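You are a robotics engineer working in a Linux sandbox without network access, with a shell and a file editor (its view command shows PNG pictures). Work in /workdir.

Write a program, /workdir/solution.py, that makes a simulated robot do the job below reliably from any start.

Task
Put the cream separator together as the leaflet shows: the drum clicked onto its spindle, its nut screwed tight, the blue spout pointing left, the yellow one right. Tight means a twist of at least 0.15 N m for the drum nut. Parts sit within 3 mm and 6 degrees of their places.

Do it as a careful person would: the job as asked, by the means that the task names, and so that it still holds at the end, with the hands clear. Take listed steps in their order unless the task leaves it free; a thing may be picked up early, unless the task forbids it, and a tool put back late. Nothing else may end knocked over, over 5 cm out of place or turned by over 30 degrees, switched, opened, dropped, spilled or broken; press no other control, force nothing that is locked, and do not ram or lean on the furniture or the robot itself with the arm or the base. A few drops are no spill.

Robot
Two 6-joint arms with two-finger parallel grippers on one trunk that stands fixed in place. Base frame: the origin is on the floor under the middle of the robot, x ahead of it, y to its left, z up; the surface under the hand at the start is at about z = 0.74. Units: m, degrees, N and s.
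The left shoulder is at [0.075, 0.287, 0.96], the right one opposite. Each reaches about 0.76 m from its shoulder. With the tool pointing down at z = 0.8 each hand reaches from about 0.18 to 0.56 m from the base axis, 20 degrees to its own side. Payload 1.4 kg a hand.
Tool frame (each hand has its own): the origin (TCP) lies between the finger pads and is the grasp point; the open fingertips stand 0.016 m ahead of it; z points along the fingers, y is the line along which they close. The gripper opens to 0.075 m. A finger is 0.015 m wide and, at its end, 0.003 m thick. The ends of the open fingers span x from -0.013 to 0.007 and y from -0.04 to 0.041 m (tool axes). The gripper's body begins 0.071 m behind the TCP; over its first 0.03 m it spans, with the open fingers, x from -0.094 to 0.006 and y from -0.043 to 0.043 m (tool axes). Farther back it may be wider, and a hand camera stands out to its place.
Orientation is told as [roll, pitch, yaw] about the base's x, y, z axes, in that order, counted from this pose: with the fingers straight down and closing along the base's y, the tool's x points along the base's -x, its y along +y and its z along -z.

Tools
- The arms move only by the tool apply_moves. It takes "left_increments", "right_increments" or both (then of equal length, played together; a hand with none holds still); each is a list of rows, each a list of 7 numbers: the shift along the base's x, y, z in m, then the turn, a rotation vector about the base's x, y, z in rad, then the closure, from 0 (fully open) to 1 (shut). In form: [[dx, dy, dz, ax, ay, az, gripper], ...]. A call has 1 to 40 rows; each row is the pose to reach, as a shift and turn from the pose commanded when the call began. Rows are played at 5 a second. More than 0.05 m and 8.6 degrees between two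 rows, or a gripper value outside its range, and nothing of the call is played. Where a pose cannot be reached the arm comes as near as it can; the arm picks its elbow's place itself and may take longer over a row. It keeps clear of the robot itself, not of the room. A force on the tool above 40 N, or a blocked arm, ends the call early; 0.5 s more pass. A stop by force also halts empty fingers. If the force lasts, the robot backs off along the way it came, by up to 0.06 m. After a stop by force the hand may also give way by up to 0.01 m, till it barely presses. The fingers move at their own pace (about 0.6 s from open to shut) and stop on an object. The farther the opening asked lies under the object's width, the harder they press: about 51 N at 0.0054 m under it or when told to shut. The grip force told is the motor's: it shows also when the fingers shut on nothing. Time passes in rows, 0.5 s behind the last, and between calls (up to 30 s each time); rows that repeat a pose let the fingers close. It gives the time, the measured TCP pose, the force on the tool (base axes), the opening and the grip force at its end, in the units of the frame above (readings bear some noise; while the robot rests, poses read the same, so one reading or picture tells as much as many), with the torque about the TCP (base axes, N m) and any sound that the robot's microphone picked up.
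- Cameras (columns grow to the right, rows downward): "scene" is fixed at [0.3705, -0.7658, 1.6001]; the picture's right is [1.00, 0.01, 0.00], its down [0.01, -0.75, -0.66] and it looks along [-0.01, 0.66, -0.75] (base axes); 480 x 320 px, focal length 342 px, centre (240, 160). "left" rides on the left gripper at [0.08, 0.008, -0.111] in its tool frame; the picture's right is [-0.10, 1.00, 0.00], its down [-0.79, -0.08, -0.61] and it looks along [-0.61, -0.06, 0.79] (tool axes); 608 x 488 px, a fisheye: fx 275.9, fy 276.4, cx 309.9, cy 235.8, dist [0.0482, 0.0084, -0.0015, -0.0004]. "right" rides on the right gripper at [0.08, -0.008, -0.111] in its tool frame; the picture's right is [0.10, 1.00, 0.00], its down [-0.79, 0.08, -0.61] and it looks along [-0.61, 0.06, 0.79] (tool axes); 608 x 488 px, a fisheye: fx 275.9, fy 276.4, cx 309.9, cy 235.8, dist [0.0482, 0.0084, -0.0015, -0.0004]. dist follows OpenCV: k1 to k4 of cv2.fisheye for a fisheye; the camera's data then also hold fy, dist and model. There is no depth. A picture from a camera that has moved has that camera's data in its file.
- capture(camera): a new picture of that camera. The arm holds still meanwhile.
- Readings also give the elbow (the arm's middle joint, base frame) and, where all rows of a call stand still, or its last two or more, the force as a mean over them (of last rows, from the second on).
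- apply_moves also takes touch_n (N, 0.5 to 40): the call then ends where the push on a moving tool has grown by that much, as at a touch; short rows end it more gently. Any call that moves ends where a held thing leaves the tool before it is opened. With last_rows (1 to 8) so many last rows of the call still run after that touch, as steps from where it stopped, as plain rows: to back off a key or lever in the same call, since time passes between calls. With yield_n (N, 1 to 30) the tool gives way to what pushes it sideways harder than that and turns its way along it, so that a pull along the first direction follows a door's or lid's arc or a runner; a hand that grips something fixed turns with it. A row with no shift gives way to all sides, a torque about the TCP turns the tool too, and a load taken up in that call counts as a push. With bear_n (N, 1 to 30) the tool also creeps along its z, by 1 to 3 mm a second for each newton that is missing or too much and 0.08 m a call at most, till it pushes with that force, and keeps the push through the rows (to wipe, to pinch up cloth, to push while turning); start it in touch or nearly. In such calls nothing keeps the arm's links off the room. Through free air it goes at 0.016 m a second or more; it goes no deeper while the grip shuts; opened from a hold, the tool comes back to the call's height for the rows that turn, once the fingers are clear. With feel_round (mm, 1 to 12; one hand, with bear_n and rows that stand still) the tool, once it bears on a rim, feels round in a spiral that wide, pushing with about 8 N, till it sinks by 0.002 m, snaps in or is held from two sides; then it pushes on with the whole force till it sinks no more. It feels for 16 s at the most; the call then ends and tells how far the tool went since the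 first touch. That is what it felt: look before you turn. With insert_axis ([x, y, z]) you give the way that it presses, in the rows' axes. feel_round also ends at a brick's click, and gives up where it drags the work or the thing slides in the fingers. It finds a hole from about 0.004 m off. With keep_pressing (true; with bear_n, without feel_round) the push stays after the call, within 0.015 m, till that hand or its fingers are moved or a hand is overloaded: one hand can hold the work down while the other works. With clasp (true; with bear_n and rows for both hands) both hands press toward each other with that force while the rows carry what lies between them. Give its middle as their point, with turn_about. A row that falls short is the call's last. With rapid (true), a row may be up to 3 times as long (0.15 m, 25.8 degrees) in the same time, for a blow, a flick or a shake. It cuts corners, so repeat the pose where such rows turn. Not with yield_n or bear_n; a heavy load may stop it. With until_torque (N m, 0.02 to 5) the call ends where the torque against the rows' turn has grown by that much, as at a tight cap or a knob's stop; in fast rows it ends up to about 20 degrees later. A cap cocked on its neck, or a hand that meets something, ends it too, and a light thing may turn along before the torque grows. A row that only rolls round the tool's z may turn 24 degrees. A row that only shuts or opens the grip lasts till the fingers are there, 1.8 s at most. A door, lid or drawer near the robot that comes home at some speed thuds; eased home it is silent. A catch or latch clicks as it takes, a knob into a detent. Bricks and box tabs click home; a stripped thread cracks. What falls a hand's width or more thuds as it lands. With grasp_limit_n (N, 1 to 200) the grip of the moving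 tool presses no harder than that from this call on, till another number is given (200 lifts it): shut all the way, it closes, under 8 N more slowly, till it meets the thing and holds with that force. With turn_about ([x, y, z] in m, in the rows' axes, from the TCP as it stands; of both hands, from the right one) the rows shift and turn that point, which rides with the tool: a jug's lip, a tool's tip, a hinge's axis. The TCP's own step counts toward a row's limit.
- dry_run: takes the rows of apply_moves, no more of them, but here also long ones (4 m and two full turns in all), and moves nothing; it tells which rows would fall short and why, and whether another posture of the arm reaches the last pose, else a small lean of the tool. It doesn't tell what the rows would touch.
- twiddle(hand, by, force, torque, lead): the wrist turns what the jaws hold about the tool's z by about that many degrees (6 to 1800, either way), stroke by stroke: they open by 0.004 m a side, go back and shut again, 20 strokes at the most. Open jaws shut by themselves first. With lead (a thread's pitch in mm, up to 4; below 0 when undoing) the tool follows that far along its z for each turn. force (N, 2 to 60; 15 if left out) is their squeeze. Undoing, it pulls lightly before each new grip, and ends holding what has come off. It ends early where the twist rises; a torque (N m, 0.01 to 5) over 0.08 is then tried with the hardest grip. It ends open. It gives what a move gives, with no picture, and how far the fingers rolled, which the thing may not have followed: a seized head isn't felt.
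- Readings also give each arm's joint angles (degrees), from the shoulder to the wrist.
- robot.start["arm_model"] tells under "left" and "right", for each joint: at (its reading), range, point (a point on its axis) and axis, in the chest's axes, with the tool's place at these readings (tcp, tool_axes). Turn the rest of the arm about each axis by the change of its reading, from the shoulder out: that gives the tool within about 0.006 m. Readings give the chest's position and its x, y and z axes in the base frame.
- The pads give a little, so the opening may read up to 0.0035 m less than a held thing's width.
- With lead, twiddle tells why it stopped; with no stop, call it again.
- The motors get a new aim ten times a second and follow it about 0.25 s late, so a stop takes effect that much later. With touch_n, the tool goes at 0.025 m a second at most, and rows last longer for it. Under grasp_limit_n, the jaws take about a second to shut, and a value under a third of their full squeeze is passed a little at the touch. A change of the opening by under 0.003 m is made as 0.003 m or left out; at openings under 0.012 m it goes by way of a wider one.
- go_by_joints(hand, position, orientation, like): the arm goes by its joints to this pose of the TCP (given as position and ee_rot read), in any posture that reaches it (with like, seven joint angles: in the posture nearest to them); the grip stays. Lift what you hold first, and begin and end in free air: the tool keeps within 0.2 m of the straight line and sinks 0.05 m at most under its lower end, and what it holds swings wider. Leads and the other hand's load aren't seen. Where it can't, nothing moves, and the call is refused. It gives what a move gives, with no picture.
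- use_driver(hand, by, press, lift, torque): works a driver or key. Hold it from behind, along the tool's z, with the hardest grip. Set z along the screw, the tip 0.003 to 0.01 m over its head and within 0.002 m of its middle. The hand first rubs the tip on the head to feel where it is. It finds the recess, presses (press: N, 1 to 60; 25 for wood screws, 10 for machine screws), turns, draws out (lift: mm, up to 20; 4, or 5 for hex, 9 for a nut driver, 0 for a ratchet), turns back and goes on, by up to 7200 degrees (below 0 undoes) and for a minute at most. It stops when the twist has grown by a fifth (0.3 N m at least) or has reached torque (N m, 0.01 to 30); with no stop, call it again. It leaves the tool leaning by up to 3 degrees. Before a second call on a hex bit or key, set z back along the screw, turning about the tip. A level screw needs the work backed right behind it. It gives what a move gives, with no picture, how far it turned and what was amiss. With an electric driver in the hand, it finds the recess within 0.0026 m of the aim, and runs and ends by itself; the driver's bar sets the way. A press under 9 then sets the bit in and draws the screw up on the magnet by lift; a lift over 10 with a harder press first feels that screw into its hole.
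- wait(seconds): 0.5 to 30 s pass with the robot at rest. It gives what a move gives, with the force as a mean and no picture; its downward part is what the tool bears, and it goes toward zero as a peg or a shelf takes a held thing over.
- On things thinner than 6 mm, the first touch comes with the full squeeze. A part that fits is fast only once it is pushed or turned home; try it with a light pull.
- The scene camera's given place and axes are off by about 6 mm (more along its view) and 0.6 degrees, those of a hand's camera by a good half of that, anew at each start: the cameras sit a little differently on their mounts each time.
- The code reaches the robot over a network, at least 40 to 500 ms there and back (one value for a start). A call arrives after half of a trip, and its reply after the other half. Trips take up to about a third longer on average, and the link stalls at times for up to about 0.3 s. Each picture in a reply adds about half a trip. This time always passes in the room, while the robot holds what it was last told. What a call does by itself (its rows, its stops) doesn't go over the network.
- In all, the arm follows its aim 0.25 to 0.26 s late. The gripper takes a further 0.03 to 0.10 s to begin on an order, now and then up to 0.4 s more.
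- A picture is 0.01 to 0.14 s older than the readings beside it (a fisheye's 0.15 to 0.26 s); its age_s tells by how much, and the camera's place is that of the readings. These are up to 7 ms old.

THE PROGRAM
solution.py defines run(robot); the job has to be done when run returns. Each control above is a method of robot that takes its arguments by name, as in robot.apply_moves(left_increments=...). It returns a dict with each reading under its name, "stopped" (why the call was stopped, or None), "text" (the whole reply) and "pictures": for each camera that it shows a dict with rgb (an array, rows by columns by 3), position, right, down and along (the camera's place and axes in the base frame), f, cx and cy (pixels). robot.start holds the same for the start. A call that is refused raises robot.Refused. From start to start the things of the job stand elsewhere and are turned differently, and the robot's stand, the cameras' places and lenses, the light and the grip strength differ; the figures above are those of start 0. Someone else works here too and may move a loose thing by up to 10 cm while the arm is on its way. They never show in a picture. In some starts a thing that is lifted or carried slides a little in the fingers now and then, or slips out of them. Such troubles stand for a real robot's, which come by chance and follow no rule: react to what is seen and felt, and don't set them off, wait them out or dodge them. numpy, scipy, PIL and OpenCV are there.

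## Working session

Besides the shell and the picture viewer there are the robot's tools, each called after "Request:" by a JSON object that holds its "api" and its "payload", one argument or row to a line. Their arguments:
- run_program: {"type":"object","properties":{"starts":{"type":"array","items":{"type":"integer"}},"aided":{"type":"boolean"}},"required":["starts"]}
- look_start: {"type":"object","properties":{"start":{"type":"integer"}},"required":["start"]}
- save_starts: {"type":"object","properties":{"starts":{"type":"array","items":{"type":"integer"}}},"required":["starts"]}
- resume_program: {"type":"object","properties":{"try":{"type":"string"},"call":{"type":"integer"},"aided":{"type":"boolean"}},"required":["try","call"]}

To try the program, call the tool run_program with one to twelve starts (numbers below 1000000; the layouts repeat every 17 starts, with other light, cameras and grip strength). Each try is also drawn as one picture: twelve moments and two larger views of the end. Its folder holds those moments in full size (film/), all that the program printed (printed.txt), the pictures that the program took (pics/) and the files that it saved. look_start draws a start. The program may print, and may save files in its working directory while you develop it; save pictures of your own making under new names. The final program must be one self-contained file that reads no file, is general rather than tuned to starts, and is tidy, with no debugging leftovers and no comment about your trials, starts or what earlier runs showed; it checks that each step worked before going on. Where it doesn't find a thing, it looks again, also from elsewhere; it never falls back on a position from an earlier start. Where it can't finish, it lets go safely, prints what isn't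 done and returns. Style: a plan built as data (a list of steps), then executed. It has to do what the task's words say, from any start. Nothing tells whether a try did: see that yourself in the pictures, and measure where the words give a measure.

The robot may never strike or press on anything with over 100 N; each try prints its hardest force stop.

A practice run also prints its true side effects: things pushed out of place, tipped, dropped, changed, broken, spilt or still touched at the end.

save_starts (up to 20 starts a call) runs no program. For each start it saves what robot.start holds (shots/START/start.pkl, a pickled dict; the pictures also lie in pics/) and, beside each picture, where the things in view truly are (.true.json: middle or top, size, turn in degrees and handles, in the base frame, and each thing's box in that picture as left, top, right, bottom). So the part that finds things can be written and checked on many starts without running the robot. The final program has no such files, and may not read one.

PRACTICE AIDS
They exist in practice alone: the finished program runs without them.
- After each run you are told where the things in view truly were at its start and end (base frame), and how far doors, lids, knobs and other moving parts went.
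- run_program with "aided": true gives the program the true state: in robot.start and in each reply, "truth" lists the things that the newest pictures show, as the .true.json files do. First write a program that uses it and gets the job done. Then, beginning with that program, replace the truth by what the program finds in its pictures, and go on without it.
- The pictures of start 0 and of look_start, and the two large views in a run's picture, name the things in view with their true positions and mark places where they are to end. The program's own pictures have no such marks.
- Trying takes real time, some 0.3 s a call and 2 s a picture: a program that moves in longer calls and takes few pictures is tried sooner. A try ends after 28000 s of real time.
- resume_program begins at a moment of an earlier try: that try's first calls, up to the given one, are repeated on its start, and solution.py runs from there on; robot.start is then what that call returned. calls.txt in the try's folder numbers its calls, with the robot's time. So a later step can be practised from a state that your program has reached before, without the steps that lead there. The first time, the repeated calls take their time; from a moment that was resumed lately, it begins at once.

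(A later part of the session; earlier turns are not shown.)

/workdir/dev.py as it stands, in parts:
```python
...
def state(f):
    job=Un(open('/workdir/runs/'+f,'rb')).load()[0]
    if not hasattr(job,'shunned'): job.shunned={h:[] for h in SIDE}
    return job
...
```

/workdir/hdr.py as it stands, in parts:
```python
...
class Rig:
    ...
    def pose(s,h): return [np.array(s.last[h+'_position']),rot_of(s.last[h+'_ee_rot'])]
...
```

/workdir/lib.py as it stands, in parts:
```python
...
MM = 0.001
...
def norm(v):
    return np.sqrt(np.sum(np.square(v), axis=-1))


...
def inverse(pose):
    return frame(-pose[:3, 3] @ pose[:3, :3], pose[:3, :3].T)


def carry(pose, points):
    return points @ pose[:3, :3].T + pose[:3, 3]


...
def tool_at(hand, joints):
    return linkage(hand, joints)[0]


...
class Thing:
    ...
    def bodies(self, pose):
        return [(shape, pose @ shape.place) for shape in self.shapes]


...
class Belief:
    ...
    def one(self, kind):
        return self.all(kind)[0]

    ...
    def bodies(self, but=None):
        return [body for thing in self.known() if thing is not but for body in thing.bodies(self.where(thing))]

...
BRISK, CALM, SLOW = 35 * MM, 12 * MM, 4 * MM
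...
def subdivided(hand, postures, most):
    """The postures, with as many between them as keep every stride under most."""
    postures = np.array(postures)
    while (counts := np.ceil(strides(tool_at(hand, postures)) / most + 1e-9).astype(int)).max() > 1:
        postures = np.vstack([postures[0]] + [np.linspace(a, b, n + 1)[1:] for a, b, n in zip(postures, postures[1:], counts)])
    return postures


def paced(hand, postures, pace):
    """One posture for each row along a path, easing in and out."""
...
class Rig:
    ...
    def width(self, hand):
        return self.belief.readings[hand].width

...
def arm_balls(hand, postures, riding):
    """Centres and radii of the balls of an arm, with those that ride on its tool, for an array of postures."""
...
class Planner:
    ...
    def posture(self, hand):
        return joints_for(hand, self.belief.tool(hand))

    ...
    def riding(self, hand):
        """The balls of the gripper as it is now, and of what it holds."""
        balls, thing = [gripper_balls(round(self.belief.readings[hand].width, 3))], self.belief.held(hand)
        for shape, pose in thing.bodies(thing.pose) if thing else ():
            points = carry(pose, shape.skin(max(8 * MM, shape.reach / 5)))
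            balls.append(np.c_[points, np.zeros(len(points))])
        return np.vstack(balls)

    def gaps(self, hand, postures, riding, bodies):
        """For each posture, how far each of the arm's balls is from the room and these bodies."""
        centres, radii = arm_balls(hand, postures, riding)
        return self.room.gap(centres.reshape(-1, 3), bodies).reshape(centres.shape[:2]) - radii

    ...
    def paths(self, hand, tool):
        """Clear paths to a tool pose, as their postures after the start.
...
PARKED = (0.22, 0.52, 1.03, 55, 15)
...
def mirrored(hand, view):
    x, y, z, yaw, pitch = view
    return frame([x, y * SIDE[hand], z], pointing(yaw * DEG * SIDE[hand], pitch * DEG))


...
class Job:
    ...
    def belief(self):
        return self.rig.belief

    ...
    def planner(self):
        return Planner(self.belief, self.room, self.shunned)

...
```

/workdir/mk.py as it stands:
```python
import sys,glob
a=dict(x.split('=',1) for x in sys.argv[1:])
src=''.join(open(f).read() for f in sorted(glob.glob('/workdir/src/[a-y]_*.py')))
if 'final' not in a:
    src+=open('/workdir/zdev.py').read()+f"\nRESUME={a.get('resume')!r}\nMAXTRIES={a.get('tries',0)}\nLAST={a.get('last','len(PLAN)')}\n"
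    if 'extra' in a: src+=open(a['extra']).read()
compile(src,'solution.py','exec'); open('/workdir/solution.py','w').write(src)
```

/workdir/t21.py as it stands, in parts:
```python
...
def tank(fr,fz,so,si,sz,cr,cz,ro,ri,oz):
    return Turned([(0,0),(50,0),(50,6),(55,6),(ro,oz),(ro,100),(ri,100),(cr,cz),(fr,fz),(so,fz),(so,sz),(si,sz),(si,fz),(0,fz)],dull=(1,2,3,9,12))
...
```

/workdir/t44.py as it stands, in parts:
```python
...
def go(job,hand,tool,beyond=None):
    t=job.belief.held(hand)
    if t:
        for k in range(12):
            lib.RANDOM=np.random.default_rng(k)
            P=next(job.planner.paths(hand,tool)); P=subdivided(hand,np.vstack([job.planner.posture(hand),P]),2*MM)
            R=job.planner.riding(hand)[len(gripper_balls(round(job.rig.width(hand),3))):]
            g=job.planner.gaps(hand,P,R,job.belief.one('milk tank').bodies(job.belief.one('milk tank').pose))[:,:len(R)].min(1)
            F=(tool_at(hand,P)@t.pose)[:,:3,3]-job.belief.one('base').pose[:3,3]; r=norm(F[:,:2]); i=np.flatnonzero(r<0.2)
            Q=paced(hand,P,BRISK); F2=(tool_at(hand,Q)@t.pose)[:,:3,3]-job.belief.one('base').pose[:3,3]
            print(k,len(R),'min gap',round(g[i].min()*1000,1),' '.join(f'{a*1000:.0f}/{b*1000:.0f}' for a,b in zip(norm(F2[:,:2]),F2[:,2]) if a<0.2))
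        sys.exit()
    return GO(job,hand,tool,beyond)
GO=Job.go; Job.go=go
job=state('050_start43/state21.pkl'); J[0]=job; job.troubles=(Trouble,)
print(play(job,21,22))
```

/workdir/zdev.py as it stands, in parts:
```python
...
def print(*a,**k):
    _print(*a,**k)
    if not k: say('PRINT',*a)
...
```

Request:
{"api": "resume_program", "payload": {
  "try": "050_start43",
  "call": 594,
  "aided": true
}}

```text
start 43: the program ran to its end; ended at 1287 s after 1 calls; force stops 0; side effects: sep plug is still touched; picture: runs/051_start43/film.png
truly, at the start (base frame, m): cone disc middle [0.232, -0.249, 0.771], turned -91.0 degrees; cone disc middle [0.23, -0.337, 0.771], turned -91.0 degrees; cone disc middle [0.229, -0.425, 0.771], turned -91.0 degrees; cone disc middle [0.32, -0.25, 0.771], turned -91.0 degrees; cone disc middle [0.318, -0.338, 0.771], turned -91.0 degrees; cone disc middle [0.317, -0.426, 0.771], turned -91.0 degrees; top disc middle [0.408, -0.251, 0.777], turned -91.0 degrees; drum hood middle [0.232, 0.106, 0.769], turned -84.0 degrees; skim spout middle [0.214, 0.256, 0.765], turned 87.0 degrees; cream spout middle [0.39, 0.235, 0.765], turned 74.0 degrees; float chamber middle [0.345, 0.485, 0.758], turned -22.0 degrees; milk float middle [0.218, -0.013, 0.748], turned -11.0 degrees; milk tank middle [0.6, 0.298, 0.79], turned 23.0 degrees; tank stopper middle [0.405, -0.427, 0.813], turned -91.0 degrees; drum bottom middle [0.295, -0.143, 0.762], turned -155.0 degrees; drum nut middle [0.496, -0.214, 0.746], turned 154.0 degrees
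truly, at the end (base frame, m): cone disc middle [0.355, -0.02, 0.856], turned 179.0 degrees; cone disc middle [0.355, -0.019, 0.863], turned 68.0 degrees; cone disc middle [0.355, -0.019, 0.87], turned -113.0 degrees; cone disc middle [0.355, -0.02, 0.86], turned -61.0 degrees; cone disc middle [0.355, -0.019, 0.874], turned -42.0 degrees; cone disc middle [0.355, -0.019, 0.867], turned -31.0 degrees; top disc middle [0.355, -0.02, 0.883], turned -63.0 degrees; drum hood middle [0.355, -0.021, 0.874], turned -25.0 degrees; skim spout middle [0.354, 0.02, 0.852], turned 93.0 degrees; cream spout middle [0.351, -0.058, 0.901], turned -96.0 degrees; float chamber middle [0.364, -0.017, 0.934], turned -97.0 degrees; milk float middle [0.365, -0.018, 0.933], turned -58.0 degrees; milk tank middle [0.375, -0.013, 0.998], turned -32.0 degrees; tank stopper middle [0.405, -0.427, 0.86], turned -91.0 degrees; drum bottom middle [0.355, -0.02, 0.873], turned -128.0 degrees; drying board middle [0.318, -0.338, 0.762], turned -91.0 degrees
[('cone disc', [0.355, -0.02, 0.856], 0), ('cone disc', [0.355, -0.019, 0.863], 0), ('cone disc', [0.355, -0.019, 0.87], 0), ('cone disc', [0.355, -0.02, 0.86], 0), ('cone disc', [0.355, -0.019, 0.874], 0), ('cone disc', [0.355, -0.019, 0.867], 0), ('top disc', [0.355, -0.02, 0.883], 0), ('drum hood', [0.355, -0.021, 0.874], 0), ('skim spout', [0.354, 0.02, 0.852], 0), ('cream spout', [0.351, -0.058, 0.901], 12), ('float chamber', [0.364, -0.017, 0.934], 12), ('milk float', [0.365, -0.018, 0.933], 12), ('milk tank', [0.375, -0.013, 0.998], 25), ('tank stopper', [0.405, -0.427, 0.86], 0), ('drum bottom', [0.355, -0.02, 0.873], 0), ('drum nut', [0.355, -0.02, 0.91], 0)]
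```

```bash
cd /workdir; export OMP_NUM_THREADS=1 OPENBLAS_NUM_THREADS=1; python3 mk.py; cat > t45.py <<'E'
import sim
from sim import *
job=state('050_start43/state21.pkl'); J[0]=job; job.troubles=(Trouble,)
hand='left'; tank=job.belief.one('milk tank'); print(job.rig.width(hand), job.parked)
R=job.planner.riding(hand)
c=arm_balls(hand,job.planner.posture(hand)[None],R)[0][0]; print('lowest finger point over tank foot',(c[:len(R),2].min()-tank.pose[2,3])*1000)
for k in range(14):
    lib.RANDOM=np.random.default_rng(k)
    P=next(job.planner.paths(hand,mirrored(hand,PARKED))); P=subdivided(hand,np.vstack([job.planner.posture(hand),P]),1*MM)
    g=job.planner.gaps(hand,P,R,tank.bodies(tank.pose)).min(1)
    Q=paced(hand,P,BRISK); F2=carry(inverse(tank.pose),tool_at(hand,Q)[:,:3,3]+0.015*tool_at(hand,Q)[:,:3,2])
    print(k,'start',round(g[0]*1000,1),'min gap',round(g.min()*1000,1),g.argmin(),' '.join(f'{a*1000:.0f}/{b*1000:.0f}' for a,b in list(zip(norm(F2[:,:2]),F2[:,2]))[:8]))
E
python3 t45.py; python3 sh.py 050_start43 573 580 full
```

```text
0.015 {'right'}
lowest finger point over tank foot 101.82350561604736
0 start 2.2 min gap 2.2 0 79/105 81/105 91/106 107/108 133/112 167/116 200/120 233/124
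1 start 2.2 min gap 2.2 0 79/105 81/105 91/106 107/108 133/112 167/116 200/120 233/124
2 start 2.2 min gap 2.2 0 79/105 81/105 91/106 107/108 133/112 167/116 200/120 233/124
3 start 2.2 min gap 2.2 0 79/105 81/105 91/106 107/108 133/112 167/116 200/120 233/124
4 start 2.2 min gap 2.2 0 79/105 81/105 91/106 107/108 133/112 167/116 200/120 233/124
5 start 2.2 min gap 2.0 13 79/105 79/105 87/105 101/105 124/104 157/103 191/102 224/101
6 start 2.2 min gap 2.0 13 79/105 79/105 87/105 101/105 124/104 157/103 191/102 224/101
7 start 2.2 min gap 2.0 13 79/105 79/105 87/105 101/105 124/104 157/103 191/102 224/101
8 start 2.2 min gap 2.0 13 79/105 79/105 87/105 101/105 124/104 157/103 191/102 224/101
9 start 2.2 min gap 2.0 13 79/105 79/105 87/105 101/105 124/104 157/103 191/102 224/101
10 start 2.2 min gap 2.0 13 79/105 79/105 87/105 101/105 124/104 157/103 191/102 224/101
11 start 2.2 min gap 2.2 0 79/105 81/105 91/106 107/108 133/112 167/116 200/120 233/124
12 start 2.2 min gap 2.0 13 79/105 79/105 87/105 101/105 124/104 157/103 191/102 224/101
13 start 2.2 min gap 2.0 13 79/105 79/105 87/105 101/105 124/104 157/103 191/102 224/101
```

View /workdir/v/a.png

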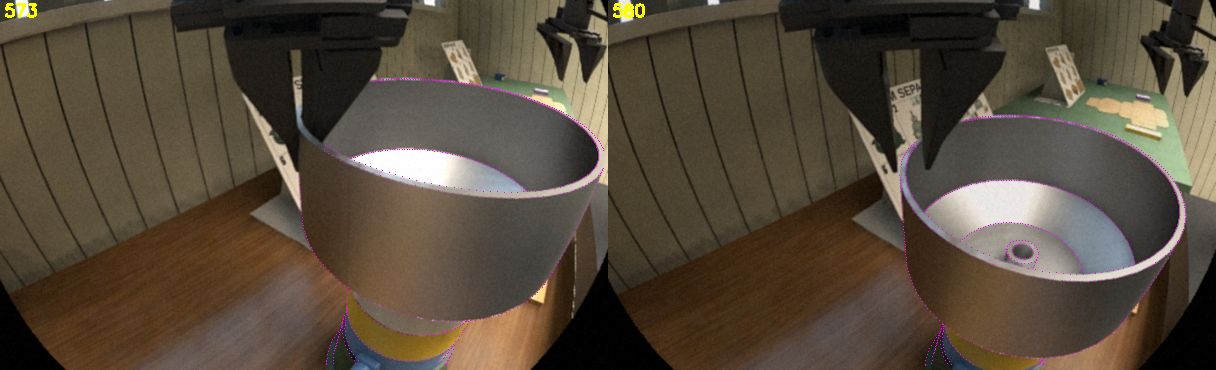

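```bash
cd /workdir; wc -l src/*; cat mk.py; cat ed.py
```

```text
   192 src/a_geometry.py
   199 src/b_shapes.py
   202 src/c_picture.py
   243 src/d_belief.py
   121 src/e_room.py
   180 src/f_finding.py
   229 src/g_rig.py
   349 src/h_planning.py
   652 src/i_job.py
  2367 total
import sys,glob
a=dict(x.split('=',1) for x in sys.argv[1:])
src=''.join(open(f).read() for f in sorted(glob.glob('/workdir/src/[a-y]_*.py')))
if 'final' not in a:
    src+=open('/workdir/zdev.py').read()+f"\nRESUME={a.get('resume')!r}\nMAXTRIES={a.get('tries',0)}\nLAST={a.get('last','len(PLAN)')}\n"
    if 'extra' in a: src+=open(a['extra']).read()
compile(src,'solution.py','exec'); open('/workdir/solution.py','w').write(src)
def sub(f,a,b,n=1):
    f='/workdir/'+f; s=open(f).read(); assert s.count(a)>=1,(f,a); assert n==0 or s.count(a)==n,(f,a,s.count(a)); open(f,'w').write(s.replace(a,b))
def between(f,a,b,new):
    f='/workdir/'+f; s=open(f).read(); assert s.count(a)==1,(f,a,s.count(a)); i=s.index(a); j=s.index(b,i) if b else len(s); open(f,'w').write(s[:i]+new+s[j:])
A,B_,C,D,E_,F,G,H,I=['src/'+x+'.py' for x in 'a_geometry b_shapes c_picture d_belief e_room f_finding g_rig h_planning i_job'.split()]
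```

```bash
cd /workdir; sed -n 1,420p src/i_job.py
```

```text
# ---------------------------------------------------------------- the job


@dataclass(frozen=True)
class Part:
    """A part to fit, in mm: its foot's height over the table when seated, and lifts above that seat."""

    kind: str
    seat: float
    clear: float  # the lift at which it passes over all that is built so far
    gates: tuple  # the lifts at which a snug fit begins
    bore: float = 0  # the height of those fits in the part
    drop: float = 0  # the lift at which the fingers let go
    aim: float = 0.7  # how exactly it is aimed
    bite: float = 3.2  # how far past a gate it surely is in
    rubs: tuple = (2.5, 4)  # how far it may be rubbed about on a rim
    on: str = "base"  # the part whose axis it shares
    mass: float = 0.03  # in kg
    yaw: float = 0
    finish: str = None  # what makes it fast


SKIM = Part("skim spout", 87.3, clear=102, gates=(12.5, 5.5), aim=1, rubs=(), yaw=90)
CREAM = Part("cream spout", 131.3, clear=58, gates=(5.5,), aim=1, rubs=(), yaw=-90)
CHAMBER = Part("float chamber", 175.3, clear=22, gates=(5.5,), aim=1, rubs=())
FLOAT = Part("milk float", 184, clear=39, gates=(5,), drop=1.5, bite=2.6, rubs=(), on="float chamber")
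TANK = Part("milk tank", 205.2, clear=24, gates=(6.5,), aim=1, rubs=(), mass=0.2)
PLAN = [
    ("fit", Part("drum bottom", 89, clear=24, gates=(10.3,), drop=1, mass=0.2, finish="click")),
    *[("fit", Part("cone disc", 105.3 + 3.5 * i, clear=82 - 3.5 * i, gates=(55.7 - 3.5 * i, 41.2 - 3.5 * i), bore=16,
                   drop=max(9 - 3.5 * i, 2))) for i in range(6)],
    ("fit", Part("top disc", 126.3, clear=61, gates=(34.7, 20.2), bore=16, drop=2)),
    ("fit", Part("drum hood", 105.3, clear=84, gates=(16.7,), bore=55)),
    ("fit", Part("drum nut", 163.3, clear=26, gates=(13.7,), bite=2.3, finish="screw")),
    *[("keep_in_reach", part) for part in (FLOAT, CREAM, CHAMBER, TANK)],
    ("fit", SKIM),
    ("fit", CREAM),
    ("aim", SKIM),
    ("aim", CREAM),
    ("fit", CHAMBER),
    ("fit", FLOAT),
    ("fit", TANK),
    ("fit", Part("tank stopper", 213.2, clear=31, gates=(17.8,), aim=1, rubs=(), on="milk tank", finish="plug")),
    ("aim", SKIM),
    ("aim", CREAM),
]
THREAD_PITCH = 1.5
TIGHT = 0.3
PUSHES = (15, 20, 25, 30, 35)
IN_REACH = np.minimum(*(norm(GRID - shoulder(hand)[:2]) for hand in SIDE)) < 0.8
# Where the left hand looks from first, as x, y, z, yaw and pitch; the right one mirrors it.
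VIEWS = [(0.27, 0.30, 1.0, 0, 0), (0.22, 0.12, 0.99, -15, 0), (0.36, 0.2, 1.0, -70, 10), (0.33, 0.12, 0.97, 30, 0), (0.30, 0.0, 0.97, -20, 10),
         (0.44, 0.02, 1.0, -55, 22), (0.50, 0.22, 1.0, -15, 22), (0.48, 0.44, 1.0, 10, 22), (0.30, 0.48, 0.99, 35, 5)]
VIEW_OFFSETS = [(0, 0, 0, 0, 0), (-0.03, 0.03, 0.01, 8, 5), (-0.02, -0.02, -0.01, -8, 8)]
PARKED = (0.22, 0.52, 1.03, 55, 15)
SEARCH_ORDER = [SPOUTS + ("milk tank", "float chamber", "top disc", "milk float"),
                ("cone disc", "drum hood", "drum bottom", "tank stopper", "drum nut")]


def mirrored(hand, view):
    x, y, z, yaw, pitch = view
    return frame([x, y * SIDE[hand], z], pointing(yaw * DEG * SIDE[hand], pitch * DEG))


def leaning(thing):
    """How a thing rests with one side on the board's edge, as a tilt and its origin's height."""
    tilt = np.arctan2(BOARD - TABLE, 1.6 * thing.body.radius)
    return tilt, TABLE + thing.body.radius * np.sin(tilt)


def usual_rests(thing):
    """How a thing may rest before anyone has touched it."""
    if thing.kind in ON_PEGS:
        return [(0, PEG_SEAT)]
    if thing.kind == "tank stopper":
        return [(0, BOARD)]
    if thing.kind == "drum nut":
        return [(0, TABLE), (0, BOARD)]
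    return [(tilt, TABLE + height) for tilt, height in thing.body.rests()
            if tilt == 0 or thing.kind == "drum bottom" and 100 * DEG < tilt < 130 * DEG]


def all_rests(thing):
    """Every way in which a thing may have come to lie."""
    return sorted({*usual_rests(thing), leaning(thing),
                   *((tilt, floor + height) for floor in (TABLE, BOARD) for tilt, height in thing.body.rests())})


class Job:
    def __init__(self, robot):
        self.rig = Rig(robot, ["base"] + [part.kind for action, part in PLAN if action == "fit"])
        self.room = Room()
        self.troubles = Trouble, robot.Refused, np.linalg.LinAlgError
        self.parked = set()
        self.shunned = {hand: [] for hand in SIDE}
        self.grasp = self.hand = None

    @property
    def belief(self):
        return self.rig.belief

    @property
    def planner(self):
        return Planner(self.belief, self.room, self.shunned)

    def seat_of(self, part, lift=0, spin=np.eye(4)):
        base, under = self.belief.one("base").pose, self.belief.one(part.on)
        aside = (under.pose - base)[:3, 3] * [1, 1, 0] if under.fitted else 0
        return shifted(base, aside) @ frame((part.seat + lift) * MM * Z, turn(part.yaw * DEG * Z)) @ spin

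    def lifted(self, thing, part):
        """How many millimetres a thing is over its seat."""
        return (self.belief.where(thing) - self.seat_of(part))[2, 3] / MM

    def on_stack(self, thing):
        return norm((self.belief.where(thing) - self.belief.one("base").pose)[:2, 3]) < 30 * MM

    # ---- seeing

    def survey(self):
        """Looks over the table with both hands, from other places if need be, and finds everything."""
        rig = self.rig
        for hand in SIDE:
            rig.anchor(hand)
        rig.move("right", [joints_for("right", mirrored("right", PARKED))], BRISK)
        for offset in VIEW_OFFSETS:
            pictures = []
            for hand in SIDE:
                for view in VIEWS:
                    rig.move(hand, [joints_for(hand, mirrored(hand, np.add(view, offset)))], BRISK)
                    pictures.append(rig.picture(hand))
                rig.move(hand, [joints_for(hand, mirrored(hand, PARKED))], BRISK)
                self.parked.add(hand)
            try:
                self.chart(pictures)
                break
            except Trouble as trouble:
                print(f"Looking again: {trouble}")
                rig.belief, self.room = Belief([thing.kind for thing in self.belief.things]), Room()
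                rig.take(rig.reply)
        else:
            raise Trouble("the separator's base and peg board were not found")
        for thing in self.belief.things:
            if thing.pose is None:
                self.search(thing)

    def chart(self, pictures):
        """Finds the base, the table and the parts in the pictures of a survey."""
        readings = self.belief.readings
        belief = self.rig.belief = find_base(self.belief, pictures)
        self.room.map_table(belief, pictures)
        for kinds in SEARCH_ORDER:
            allowed = (self.room.to_edge > 0) & IN_REACH & ((self.room.to_tall > 0) | (kinds is SEARCH_ORDER[0]))
            for kind in kinds:
                for thing in belief.all(kind):
                    rests = usual_rests(thing) + [leaning(thing)] * (kind == "drum nut")
                    guess = next(guesses_on_table(belief, pictures, thing, rests, allowed, by_hue=True), None)
                    if not guess or guess.merit < 0.5:
                        guess = best_of([guess] * bool(guess) + self.guesses_by_outline(pictures, thing, allowed))
                    if guess:
                        belief.suppose(thing, guess.pose, guess.deviations)
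            sweep(belief, pictures, sorted(belief.known(), key=lambda thing: -thing.body.radius))
            self.room.map_table(belief, pictures)
        self.room.map_board(belief)
        belief.follow(readings)

    def guesses_by_outline(self, pictures, thing, allowed):
        """Glare can wash a hue out. The outline alone then has to do, away from the leaflet's lines."""
        allowed = allowed & (self.room.to_tall > 30 * MM)
        return list(guesses_on_table(self.belief, pictures, thing, usual_rests(thing), allowed, by_hue=False))

    def guesses_anyhow(self, pictures, thing, allowed):
        """Where a thing may lie in any way. Odd ways count less, unless the board's edge props it."""
        for usual, rests in ((True, usual_rests(thing)), (False, all_rests(thing))):
            for guess in guesses_on_table(self.belief, pictures, thing, rests, allowed, by_hue=True):
                yield guess if usual or self.room.props(thing, guess.pose) else replace(guess, merit=0.8 * guess.merit)

    def look(self, hand, wanted=None):
        """Takes a picture and fits all that it shows; gives the things that fit. A held one may have slid."""
        belief, fitting = self.belief, set()
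        picture = self.picture = self.rig.picture(hand)
        belief.attend(picture)
        belief.see_fingers(picture)
        for thing in sorted(belief.known(), key=lambda thing: (thing.kind != "base", -thing.body.radius)):
            if thing.kind != "base":
                belief.loosen(thing, spread(0.3, 0.3, 0.4, 0.4) if thing.holder else spread(0.1, 0.02, 0.02, 0.05))
            quality = belief.see(picture, thing) or 0
            for slide in (3, 7, 12) if thing.holder == hand else ():
                if quality < 0.55:
                    belief.slide(thing, slide)
                    quality = belief.see(picture, thing) or 0
            if quality < LEAST_QUALITY and not thing.holder and not thing.fitted:
                if thing is wanted or not thing.faint and in_plain_view(belief, picture, thing):
                    belief.loosen(thing, spread(3, 1.5, 2, 4))
                    quality, thing.missed = belief.see(picture, thing) or 0, True
            if quality >= LEAST_QUALITY:
                fitting.add(thing)
                thing.missed = False
        return fitting

    def confirm(self, hand, thing):
        """Checks that a thing is where it should be. If the stand hides it, a look from elsewhere has to do."""
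        if thing not in self.look(hand, thing):
            hidden = behind_stand(self.picture.eye, carry(self.belief.where(thing), thing.body.skin(8 * MM))).mean() > 0.3
            if not (hidden and (thing.faint or thing.holder)):
                raise Trouble(f"the {thing.kind} is not where it was")
            thing.missed = False

    def views_of(self, place):
        """Hands and tool poses to look at a place from, the nearest first."""
        views = [(hand, shifted(mirrored(hand, view), height * Z)) for hand in SIDE for view in VIEWS for height in (0, 0.07)]
        views = [(hand, tool) for hand, tool in views
                 if self.planner.room_left(hand, joints_for(hand, tool)) > 3 * DEG and self.planner.clearance(
                     hand, joints_for(hand, tool[None]), gripper_balls(OPEN), self.belief.bodies())[0] > 25 * MM]
        views = [view for i, view in enumerate(views) if not i or norm((view[1] - views[i - 1][1])[:2, 3]) > MM]
        return sorted(views, key=lambda view: norm(place - carry(view[1], np.array([-0.06, 0, 0.22]))))

    def search(self, thing, part=None):
        """Looks for a thing round where it was last, then on the whole table; with its part given, on the stack too."""
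        belief, pictures = self.belief, []
        last = belief.one("base").pose[:3, 3] if thing.pose is None else carry(thing.pose, thing.middle)
        views, thing.pose = self.views_of(last), None
        for some, within in ((views[:3], 0.15), (views[3:6], 0.3), (views[6:], 2)):
            for hand, tool in sorted(some, key=lambda view: view[0] != self.hand):
                self.rig.set_opening(hand, OPEN)
                self.travel(hand, tool)
                self.look(hand)
                pictures.append(self.picture)
            readings = belief.readings
            allowed = (self.room.to_edge > 0) & IN_REACH & (norm(GRID - last[:2]) < within)
            guesses = list(self.guesses_anyhow(pictures, thing, allowed))
            if part and norm((last - self.seat_of(part)[:3, 3])[:2]) < within - 0.08:
                guesses += guesses_over(belief, pictures, thing, self.seat_of(part), part.clear * MM)
            if guess := best_of(guesses or self.guesses_by_outline(pictures, thing, allowed)):
                belief.suppose(thing, guess.pose, guess.deviations)
                sweep(belief, pictures, [thing])
            belief.follow(readings)
            if guess:
                thing.missed, thing.faint = False, norm(carry(thing.pose, thing.middle) - last) < 4 * MM
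                return

    def doubted(self):
        return [thing for thing in self.belief.known() if thing.missed and not thing.fitted and not thing.holder]

    def find_lost(self, thing, part):
        """Looks for all that has gone from its place; this thing has to be found."""
        for other in self.doubted() + [thing] * (thing.pose is None):
            self.search(other, part if other is thing else None)
        if thing.pose is None:
            raise Trouble(f"the {thing.kind} was not found")

    # ---- moving

    def park(self, hand):
        if hand not in self.parked:
            self.go(hand, mirrored(hand, PARKED))
            self.parked.add(hand)

    def travel(self, hand, tool, beyond=None):
        """Goes to a tool pose with the other arm out of the way."""
        self.park(OTHER[hand])
        self.parked.discard(hand)
        self.go(hand, tool, beyond)

    def go(self, hand, tool, beyond=None):
        """Takes a clear path to a tool pose, if the robot finds it in reach, and the pose beyond it too."""
        self.hand, further = hand, [] if beyond is None else [self.belief.joints_to(hand, beyond)]
        for path, _ in zip(self.planner.paths(hand, tool), range(4)):
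            postures = [self.belief.joints_to(hand, pose) for pose in tool_at(hand, path)]
            if self.rig.reaches(hand, postures + further):
                self.rig.move(hand, postures, BRISK)
                if self.belief.held(hand):
                    self.belief.slide(self.belief.held(hand), 1)
                return
        raise Trouble(f"the {hand} arm finds no clear way")

    def rise(self, hand, height):
        """Takes the tool straight up or down; at the end of the arm's reach, it leans a little or goes less far."""
        tool = self.belief.tool(hand)
        sideways = unit(np.cross(Z, tool[:3, 3] - shoulder(hand)))
        for share, lean in product((1, 0.6, 0.3), (0, -3, 3, -7, 7)):
            goal = nudged(tool, np.r_[share * height * Z, lean * DEG * sideways], tool[:3, 3])
            if joint_room(self.belief.joints_to(hand, goal)) > 0.5 * DEG:
                return self.rig.glide(hand, goal)

    # ---- handling

    def approach(self, thing, grasp):
        """Brings the open fingers over a grasp, and looks."""
        if not grasp:
            thing.missed = True
            raise Trouble(f"the {thing.kind} can't be gripped where it is")
        hand, tool, self.grasp = grasp.hand, thing.pose @ grasp.pose, grasp
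        self.shunned[hand].append(tool)
        self.rig.set_opening(hand, grasp.grip.opening * MM)
        self.travel(hand, self.planner.hover(hand, tool, max(50 * MM, TABLE + 95 * MM - tool[2, 3])), tool)
        self.confirm(hand, thing)

    def straddle(self, thing, grasp):
        """Lowers the open fingers round a thing."""
        rig, hand = self.rig, grasp.hand
        rig.glide(hand, shifted(thing.pose @ grasp.pose, NEAR * Z))
        self.confirm(hand, thing)
        rig.glide(hand, thing.pose @ grasp.pose, SLOW)
        for _ in range(2):
            tool = self.belief.tool(hand)[:3, 3]
            if norm(shift := (thing.pose @ grasp.pose)[:3, 3] - tool) > 1.2 * MM:
                rig.nudge(hand, tool, shift)

    def take(self, thing, grasp):
        """Grips a thing where it stands."""
        self.approach(thing, grasp)
        if any(norm((other.pose - thing.pose)[:2, 3]) < 0.3 for other in self.doubted()):
            raise Trouble("something nearby has moved")
        self.straddle(thing, grasp)
        self.rig.set_opening(grasp.hand, 0)
        if not self.holds(grasp.hand):
            thing.missed = True
            raise Trouble(f"the fingers did not close on the {thing.kind}")
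        self.shunned[grasp.hand].pop()
        self.belief.suppose(thing, thing.pose, spread(1.5, 1.5, 2.5, 2.5), grasp.hand)

    def holds(self, hand):
        width = self.grasp.grip.width * MM
        return max(width - 5 * MM, 0.5 * MM) < self.rig.width(hand) < width + 4 * MM

    def lift(self, thing, part):
        """Lifts a held thing straight off the stack or its peg, or from the table and out from under what is over it."""
        hand, pose = thing.holder, self.belief.where(thing)
        self.rig.servos[hand].mass = part.mass
        height = carry(pose, thing.body.skin(8 * MM))[:, 2].min() - TABLE
        if self.on_stack(thing):
            self.rise(hand, max(part.clear - self.lifted(thing, part), 5) * MM)
        elif height < 7 * MM:
            tool = self.belief.tool(hand)
            ways = shifted(tool, NEAR * Z), self.planner.hover(hand, tool, LIFT)
            self.rig.move(hand, [self.belief.joints_to(hand, way) for way in ways], CALM)
        elif height < LIFT + 10 * MM:
            self.rise(hand, LIFT + 18 * MM - height)

    def let_go(self, hand, thing, rests_at, rise, doubt=2):
        """Opens the fingers and takes the hand away upward."""
        self.rig.set_opening(hand, self.rig.width(hand) + PLAY + 1.5 * MM)
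        self.belief.suppose(thing, rests_at, spread(doubt, doubt, doubt, 3))
        self.rig.servos[hand].mass = 0
        self.rise(hand, rise)

    def set_down(self, thing, stages):
        """Puts a held thing on the table, at the first of these poses that the hand can reach."""
        hand = thing.holder
        stages = (self.planner.best_spin(thing, stage, LIFT, self.rig.width(hand) + PLAY) for stage in stages)
        stage = next((stage for stage in stages if stage is not None), None)
        if stage is None:
            raise Trouble(f"the {thing.kind} can't be put down as it is held")
        self.travel(hand, shifted(stage, LIFT * Z) @ inverse(thing.pose), stage @ inverse(thing.pose))
        self.look(hand, thing)
        self.rig.glide(hand, shifted(stage, 6 * MM * Z) @ inverse(thing.pose))
        self.rig.glide(hand, shifted(stage, -2 * MM * Z) @ inverse(thing.pose), SLOW, free=False)
        self.let_go(hand, thing, self.belief.where(thing), LIFT)
        self.confirm(hand, thing)

    def fetch(self, thing, part):
        """Gets a thing into a hand that can fit it, with a change of grip on the table if need be."""
        for _ in range(3):
            self.take(thing, self.planner.transfer(thing, self.seat_of(part, part.drop), (part.clear - part.drop) * MM))
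            self.lift(thing, part)
            self.confirm(self.hand, thing)
            if self.grasp.stage is None:
                return
            self.set_down(thing, chain([self.grasp.stage], self.planner.stages(thing)))
        raise Trouble(f"no good grip on the {thing.kind} was found")

    # ---- fitting

    def pass_gate(self, thing, part, lift, beyond, rubs):
        """Lowers a held part a little way into a snug fit; True if it went in.

        It aims so many millimetres beyond the fit, along the camera's view, which tells distance worst.
        On a rim, it rubs the part about by these reaches.
        """
        rig, hand, bore = self.rig, thing.holder, part.bore * MM * Z
        gate = carry(self.seat_of(part, lift), bore)
        gate += beyond * MM * unit((gate - self.picture.eye) * [1, 1, 0])

        def point():
            return carry(self.belief.where(thing), bore)

        for _ in range(3):
            miss = point() + rig.sinking(hand, point(), (point() - gate)[2])[1] - gate
            if norm(miss) < part.aim * MM:
                break
            rig.move(hand, [rig.joints(hand) + rig.swing(hand, point(), -miss)], SLOW)
        rig.move(hand, [rig.joints(hand) + rig.sinking(hand, point(), (point() - gate)[2] + 7 * MM)[0]], SLOW, free=False)
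        for reach in (*rubs, None):
            if (point() - gate)[2] < -part.bite * MM:
                return True
            if reach:
                rig.rub(hand, point(), gate - point(), reach * MM)
        return False

    def insert(self, thing, part):
        """Lowers a held part onto the stack."""
        rig, hand = self.rig, thing.holder
        low = self.seat_of(part, part.drop)
        goal = self.planner.best_spin(thing, low, (part.clear - part.drop) * MM, rig.width(hand) + PLAY)
        if goal is None:
            raise Trouble(f"the {thing.kind} can't be fitted as it is held")

        def tool(lift):
            return self.seat_of(part, lift, inverse(low) @ goal) @ inverse(thing.pose)

        self.shunned[hand].append(tool(part.drop))
        rig.sounds = ""
        self.travel(hand, tool(part.clear), tool(part.drop))
        self.confirm(hand, thing)
        for gate in part.gates:
            for attempt, beyond in enumerate((0, 1.5, -1.5, 0)):
                if attempt or self.lifted(thing, part) > gate + 11:
```

```bash
cd /workdir; sed -n 420,660p src/i_job.py
```

```text
                if attempt or self.lifted(thing, part) > gate + 11:
                    rig.glide(hand, tool(gate + 8))
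                    self.confirm(hand, thing)
                if self.pass_gate(thing, part, gate, beyond, part.rubs or (1.5,) * (attempt == 3)):
                    break
            else:
                raise Trouble(f"the {thing.kind} does not go in")
        if self.lifted(thing, part) > part.drop + 1.5 or part.kind in SPOUTS:
            rig.glide(hand, tool(part.drop - 1), CALM, free=False)
        self.shunned[hand].pop()

    def engaged(self, thing, part):
        """Whether a part is so far into its thread or plug hole that it must not be pulled up again."""
        return part.finish in ("screw", "plug") and self.on_stack(thing) and self.lifted(thing, part) < 11.5

    def seated(self, thing, part):
        error = difference(self.belief.where(thing), self.seat_of(part))
        return norm(error[:3]) < 2.5 * MM and angle_between(self.belief.where(thing)[:3, 2], Z) < 3 * DEG

    def release(self, thing, part):
        """Lets a part go on the stack, and checks that it sits in its place."""
        hand, turned = self.hand, heading(self.belief.where(thing)[:, 0]) - heading(self.seat_of(part)[:, 0])
        self.let_go(hand, thing, self.seat_of(part, 0, frame(rotation=turn(turned * Z))), (part.clear - part.drop) * MM, 0.7)
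        if part.finish:
            return
        self.confirm(hand, thing)
        if not self.seated(thing, part):
            thing.missed = True
            raise Trouble(f"the {thing.kind} does not sit right")

    def upright_tool(self, thing, part, lift):
        """The tool pose at which a held thing stands on the stack's axis at this lift, turned as it is."""
        turned = heading(self.belief.where(thing)[:, 0]) - heading(self.seat_of(part)[:, 0])
        return self.seat_of(part, lift, frame(rotation=turn(turned * Z))) @ inverse(thing.pose)

    def push(self, thing, part, force):
        self.rig.press(thing.holder, self.upright_tool(thing, part, max(self.lifted(thing, part) - 4, 0)), force)

    def click(self, thing, part):
        """Presses the drum home, with a steeper grip if the hand leans too far to push."""
        if "snap" not in self.rig.sounds and angle_between(self.belief.tool(thing.holder)[:3, 2], -Z) > 32 * DEG:
            self.let_go(thing.holder, thing, self.belief.where(thing), LIFT)
            self.confirm(self.hand, thing)
            self.take(thing, self.planner.steepest(thing))
        for force in PUSHES[1:]:
            if "snap" not in self.rig.sounds:
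                self.push(thing, part, force)
        if "snap" not in self.rig.sounds:
            raise Trouble("the drum does not click")

    def plug(self, thing, part):
        """Pushes the stopper ever harder, till it is down and goes no farther."""
        for force in PUSHES:
            before = self.lifted(thing, part)
            self.push(thing, part, force)
            if before - 1 < self.lifted(thing, part) < 3:
                break
        self.confirm(thing.holder, thing)
        if self.lifted(thing, part) > 4:
            raise Trouble("the stopper does not go home")
        self.rig.urge(thing.holder, self.upright_tool(thing, part, self.lifted(thing, part) - 1), np.eye(3)[:, :2], 2.2 * MM)

    def screw(self, thing, part):
        """Runs the nut down stroke by stroke with a light grip, and tightens it in short turns with a firm one."""
        rig, hand = self.rig, thing.holder

        def carried(tool, angles, sink=0):
            return [nudged(tool, np.r_[0, 0, -sink, 0, 0, angle], self.seat_of(part)[:3, 3]) for angle in angles]

        def grip(pitch):
            pad = self.seat_of(part, self.lifted(thing, part) + 13)[:3, 3]
            rotation = pointing(heading(pad - shoulder(hand)), pitch)
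            return frame(pad - rotation @ PAD, rotation)

        def arc(tool):
            return self.planner.longest_arc(hand, tool, self.seat_of(part)[:3, 3])

        start = self.belief.tool(hand)
        rig.wind(hand, carried(start, np.linspace(0, max(arc(start)[0], -90 * DEG), 14), 2 * MM))
        self.belief.suppose(thing, self.seat_of(part, np.clip(self.lifted(thing, part), 0, 10)), spread(0.3, 1.5, 1, 0.1))
        pitch = max(np.arange(15, 50, 5) * DEG, key=lambda pitch: min(np.ptp(arc(grip(pitch))), 170 * DEG) - 0.7 * pitch)
        last, first = arc(grip(pitch))
        for stroke in range(int(10 * 2 * np.pi / max(first - last, 60 * DEG))):
            rig.set_opening(hand, 44 * MM)
            tools = carried(grip(pitch), np.linspace(last if stroke else wrap(heading(-self.belief.tool(hand)[:3, 0]) - heading(-grip(pitch)[:3, 0])), first, 12))
            rig.move(hand, [self.belief.joints_to(hand, tool) for tool in tools], BRISK)
            self.confirm(hand, thing)
            near = self.lifted(thing, part) < 1
            rig.set_opening(hand, 0, 30 if near else 14)
            tools = carried(self.belief.tool(hand), np.linspace(0, last - first, int((first - last) / (7 * DEG)) + 2), 2 * MM)
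            rows = 2 if near else len(tools)
            for row in range(0, len(tools) - 1, rows):
                if rig.wind(hand, tools[row:row + rows + 1]) > TIGHT and near:
                    return
            sunk = min(THREAD_PITCH * (first - last) / (2 * np.pi), self.lifted(thing, part))
            thing.pose = shifted(thing.pose, -sunk * MM * Z)
            self.belief.loosen(thing, spread(0.1, 0.4, 0.5, 0))
        raise Trouble("the nut does not come tight")

    def assemble(self, thing, part):
        """Puts a thing in its place."""
        if not thing.holder:
            self.find_lost(thing, part)
            if self.seated(thing, part) and not part.finish:
                return
            if self.engaged(thing, part):
                self.take(thing, self.planner.steepest(thing))
            else:
                self.fetch(thing, part)
        if not self.engaged(thing, part):
            self.insert(thing, part)
        if part.finish:
            getattr(self, part.finish)(thing, part)
        self.release(thing, part)

    def put_aside(self, thing, part):
        """Moves a thing to a free place if the stack will be in the way when its turn comes."""
        if thing.holder:
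            self.set_down(thing, self.planner.stages(thing))
        self.find_lost(thing, part)
        seats = {step.kind: self.seat_of(step) for action, step in PLAN[:PLAN.index(("fit", part))] if action == "fit"}
        later = [body for other in self.belief.known() if other is not thing
                 for body in other.bodies(other.pose if other.fitted else seats.get(other.kind, other.pose))]
        grasp = self.planner.transfer(thing, self.seat_of(part, part.drop), (part.clear - part.drop) * MM, later)
        if grasp and grasp.stage is not None:
            self.take(thing, grasp)
            self.lift(thing, part)
            self.confirm(grasp.hand, thing)
            self.set_down(thing, chain([grasp.stage], self.planner.stages(thing)))

    def swing(self, thing, part):
        """Looks at a spout's nozzle from close by; if it is off its direction, swings it there between the fingers."""
        rig, grasp = self.rig, self.planner.fork(thing)
        allowed = (4 if self.belief.one("milk tank").fitted else 2.5) * DEG
        self.approach(thing, grasp)
        for _ in range(4):
            self.belief.suppose(thing, find_yaw(self.belief, [self.picture], thing), spread(0.5, 0.5, 0.5, 2))
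            self.confirm(grasp.hand, thing)
            if abs(difference(thing.pose, self.seat_of(part))[5]) < allowed:
                return
            self.straddle(thing, grasp)
            rig.set_opening(grasp.hand, (grasp.grip.width + 1) * MM)
            goal = self.seat_of(part) @ grasp.pose
            rig.urge(grasp.hand, goal, goal[:3, 1:2], MM)
            self.let_go(grasp.hand, thing, self.seat_of(part), LIFT)
            self.look(grasp.hand)
        raise Trouble(f"the {thing.kind} does not point its way")

    def recover(self, thing, part, regrip):
        """Gets the hand clear after a trouble, with the thing if it still has it."""
        hand = self.hand
        if thing.holder and not self.holds(hand):
            self.belief.suppose(thing, self.belief.where(thing), spread(5, 5, 5, 5))
            self.rig.servos[hand].mass, thing.missed = 0, True
        if thing.holder and self.engaged(thing, part):
            self.let_go(hand, thing, self.belief.where(thing), LIFT)
        elif thing.holder:
            self.lift(thing, part)
            if thing not in self.look(hand, thing) or regrip:
                self.set_down(thing, self.planner.stages(thing))
        elif hand and hand not in self.parked:
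            if self.rig.closure[hand] == 1:
                self.rig.set_opening(hand, self.rig.width(hand) + 1.5 * PLAY)
            if self.planner.cramped(hand) or self.belief.tool(hand)[2, 3] < SAFE_HEIGHT:
                self.rise(hand, LIFT)

    def persist(self, work, thing, part, tries=8):
        """Does a piece of work, trying anew after each trouble."""
        for attempt in range(tries):
            with suppress(*self.troubles):
                if attempt:
                    self.recover(thing, part, regrip=attempt % 2 == 0)
            try:
                work(thing, part)
                self.shunned = {hand: [] for hand in SIDE}
                return
            except self.troubles as trouble:
                print(f"{part.kind}: {trouble}")
        raise Trouble(f"the {part.kind} failed {tries} times")

    # ---- the plan's actions

    def fit(self, part):
        thing = min((thing for thing in self.belief.all(part.kind) if not thing.fitted), key=lambda thing: thing.pose is None)
        self.persist(self.assemble, thing, part)
        thing.fitted = True

    def keep_in_reach(self, part):
        thing = self.belief.one(part.kind)
        try:
            self.persist(self.put_aside, thing, part, tries=3)
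        except Trouble:
            self.recover(thing, part, regrip=True)

    def aim(self, part):
        self.persist(self.swing, self.belief.one(part.kind), part)

    def withdraw(self):
        """Puts down what is still held and takes both hands clear."""
        for hand in sorted(SIDE, key=lambda hand: hand != self.hand):
            thing = self.belief.held(hand)
            with suppress(*self.troubles):
                if thing and self.holds(hand):
                    self.set_down(thing, self.planner.stages(thing))
            with suppress(*self.troubles):
                if thing and thing.holder:
                    self.unload(thing)
            with suppress(*self.troubles):
                self.park(hand)

    def unload(self, thing):
        """Lowers a held thing straight onto whatever is under it and lets it go."""
        hand, bodies = thing.holder, self.belief.bodies(but=thing)
        skin = carry(self.belief.where(thing), thing.body.skin(8 * MM))
        depth = next(depth for depth in np.arange(0, 1, 2 * MM) if self.room.gap(skin - (depth + 2 * MM) * Z, bodies).min() < 0)
        with suppress(*self.troubles):
            self.rise(hand, -depth)
        self.let_go(hand, thing, self.belief.where(thing), LIFT)


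def run(robot):
    job, steps = Job(robot), list(PLAN)
    try:
        job.survey()
        while steps:
            action, part = steps[0]
            getattr(job, action)(part)
            steps.pop(0)
        print("The separator is assembled.")
    except job.troubles as trouble:
        print(f"Stopped: {trouble}. Not done: " + ", ".join(f"{action} the {part.kind}" for action, part in steps))
    finally:
        job.withdraw()
```

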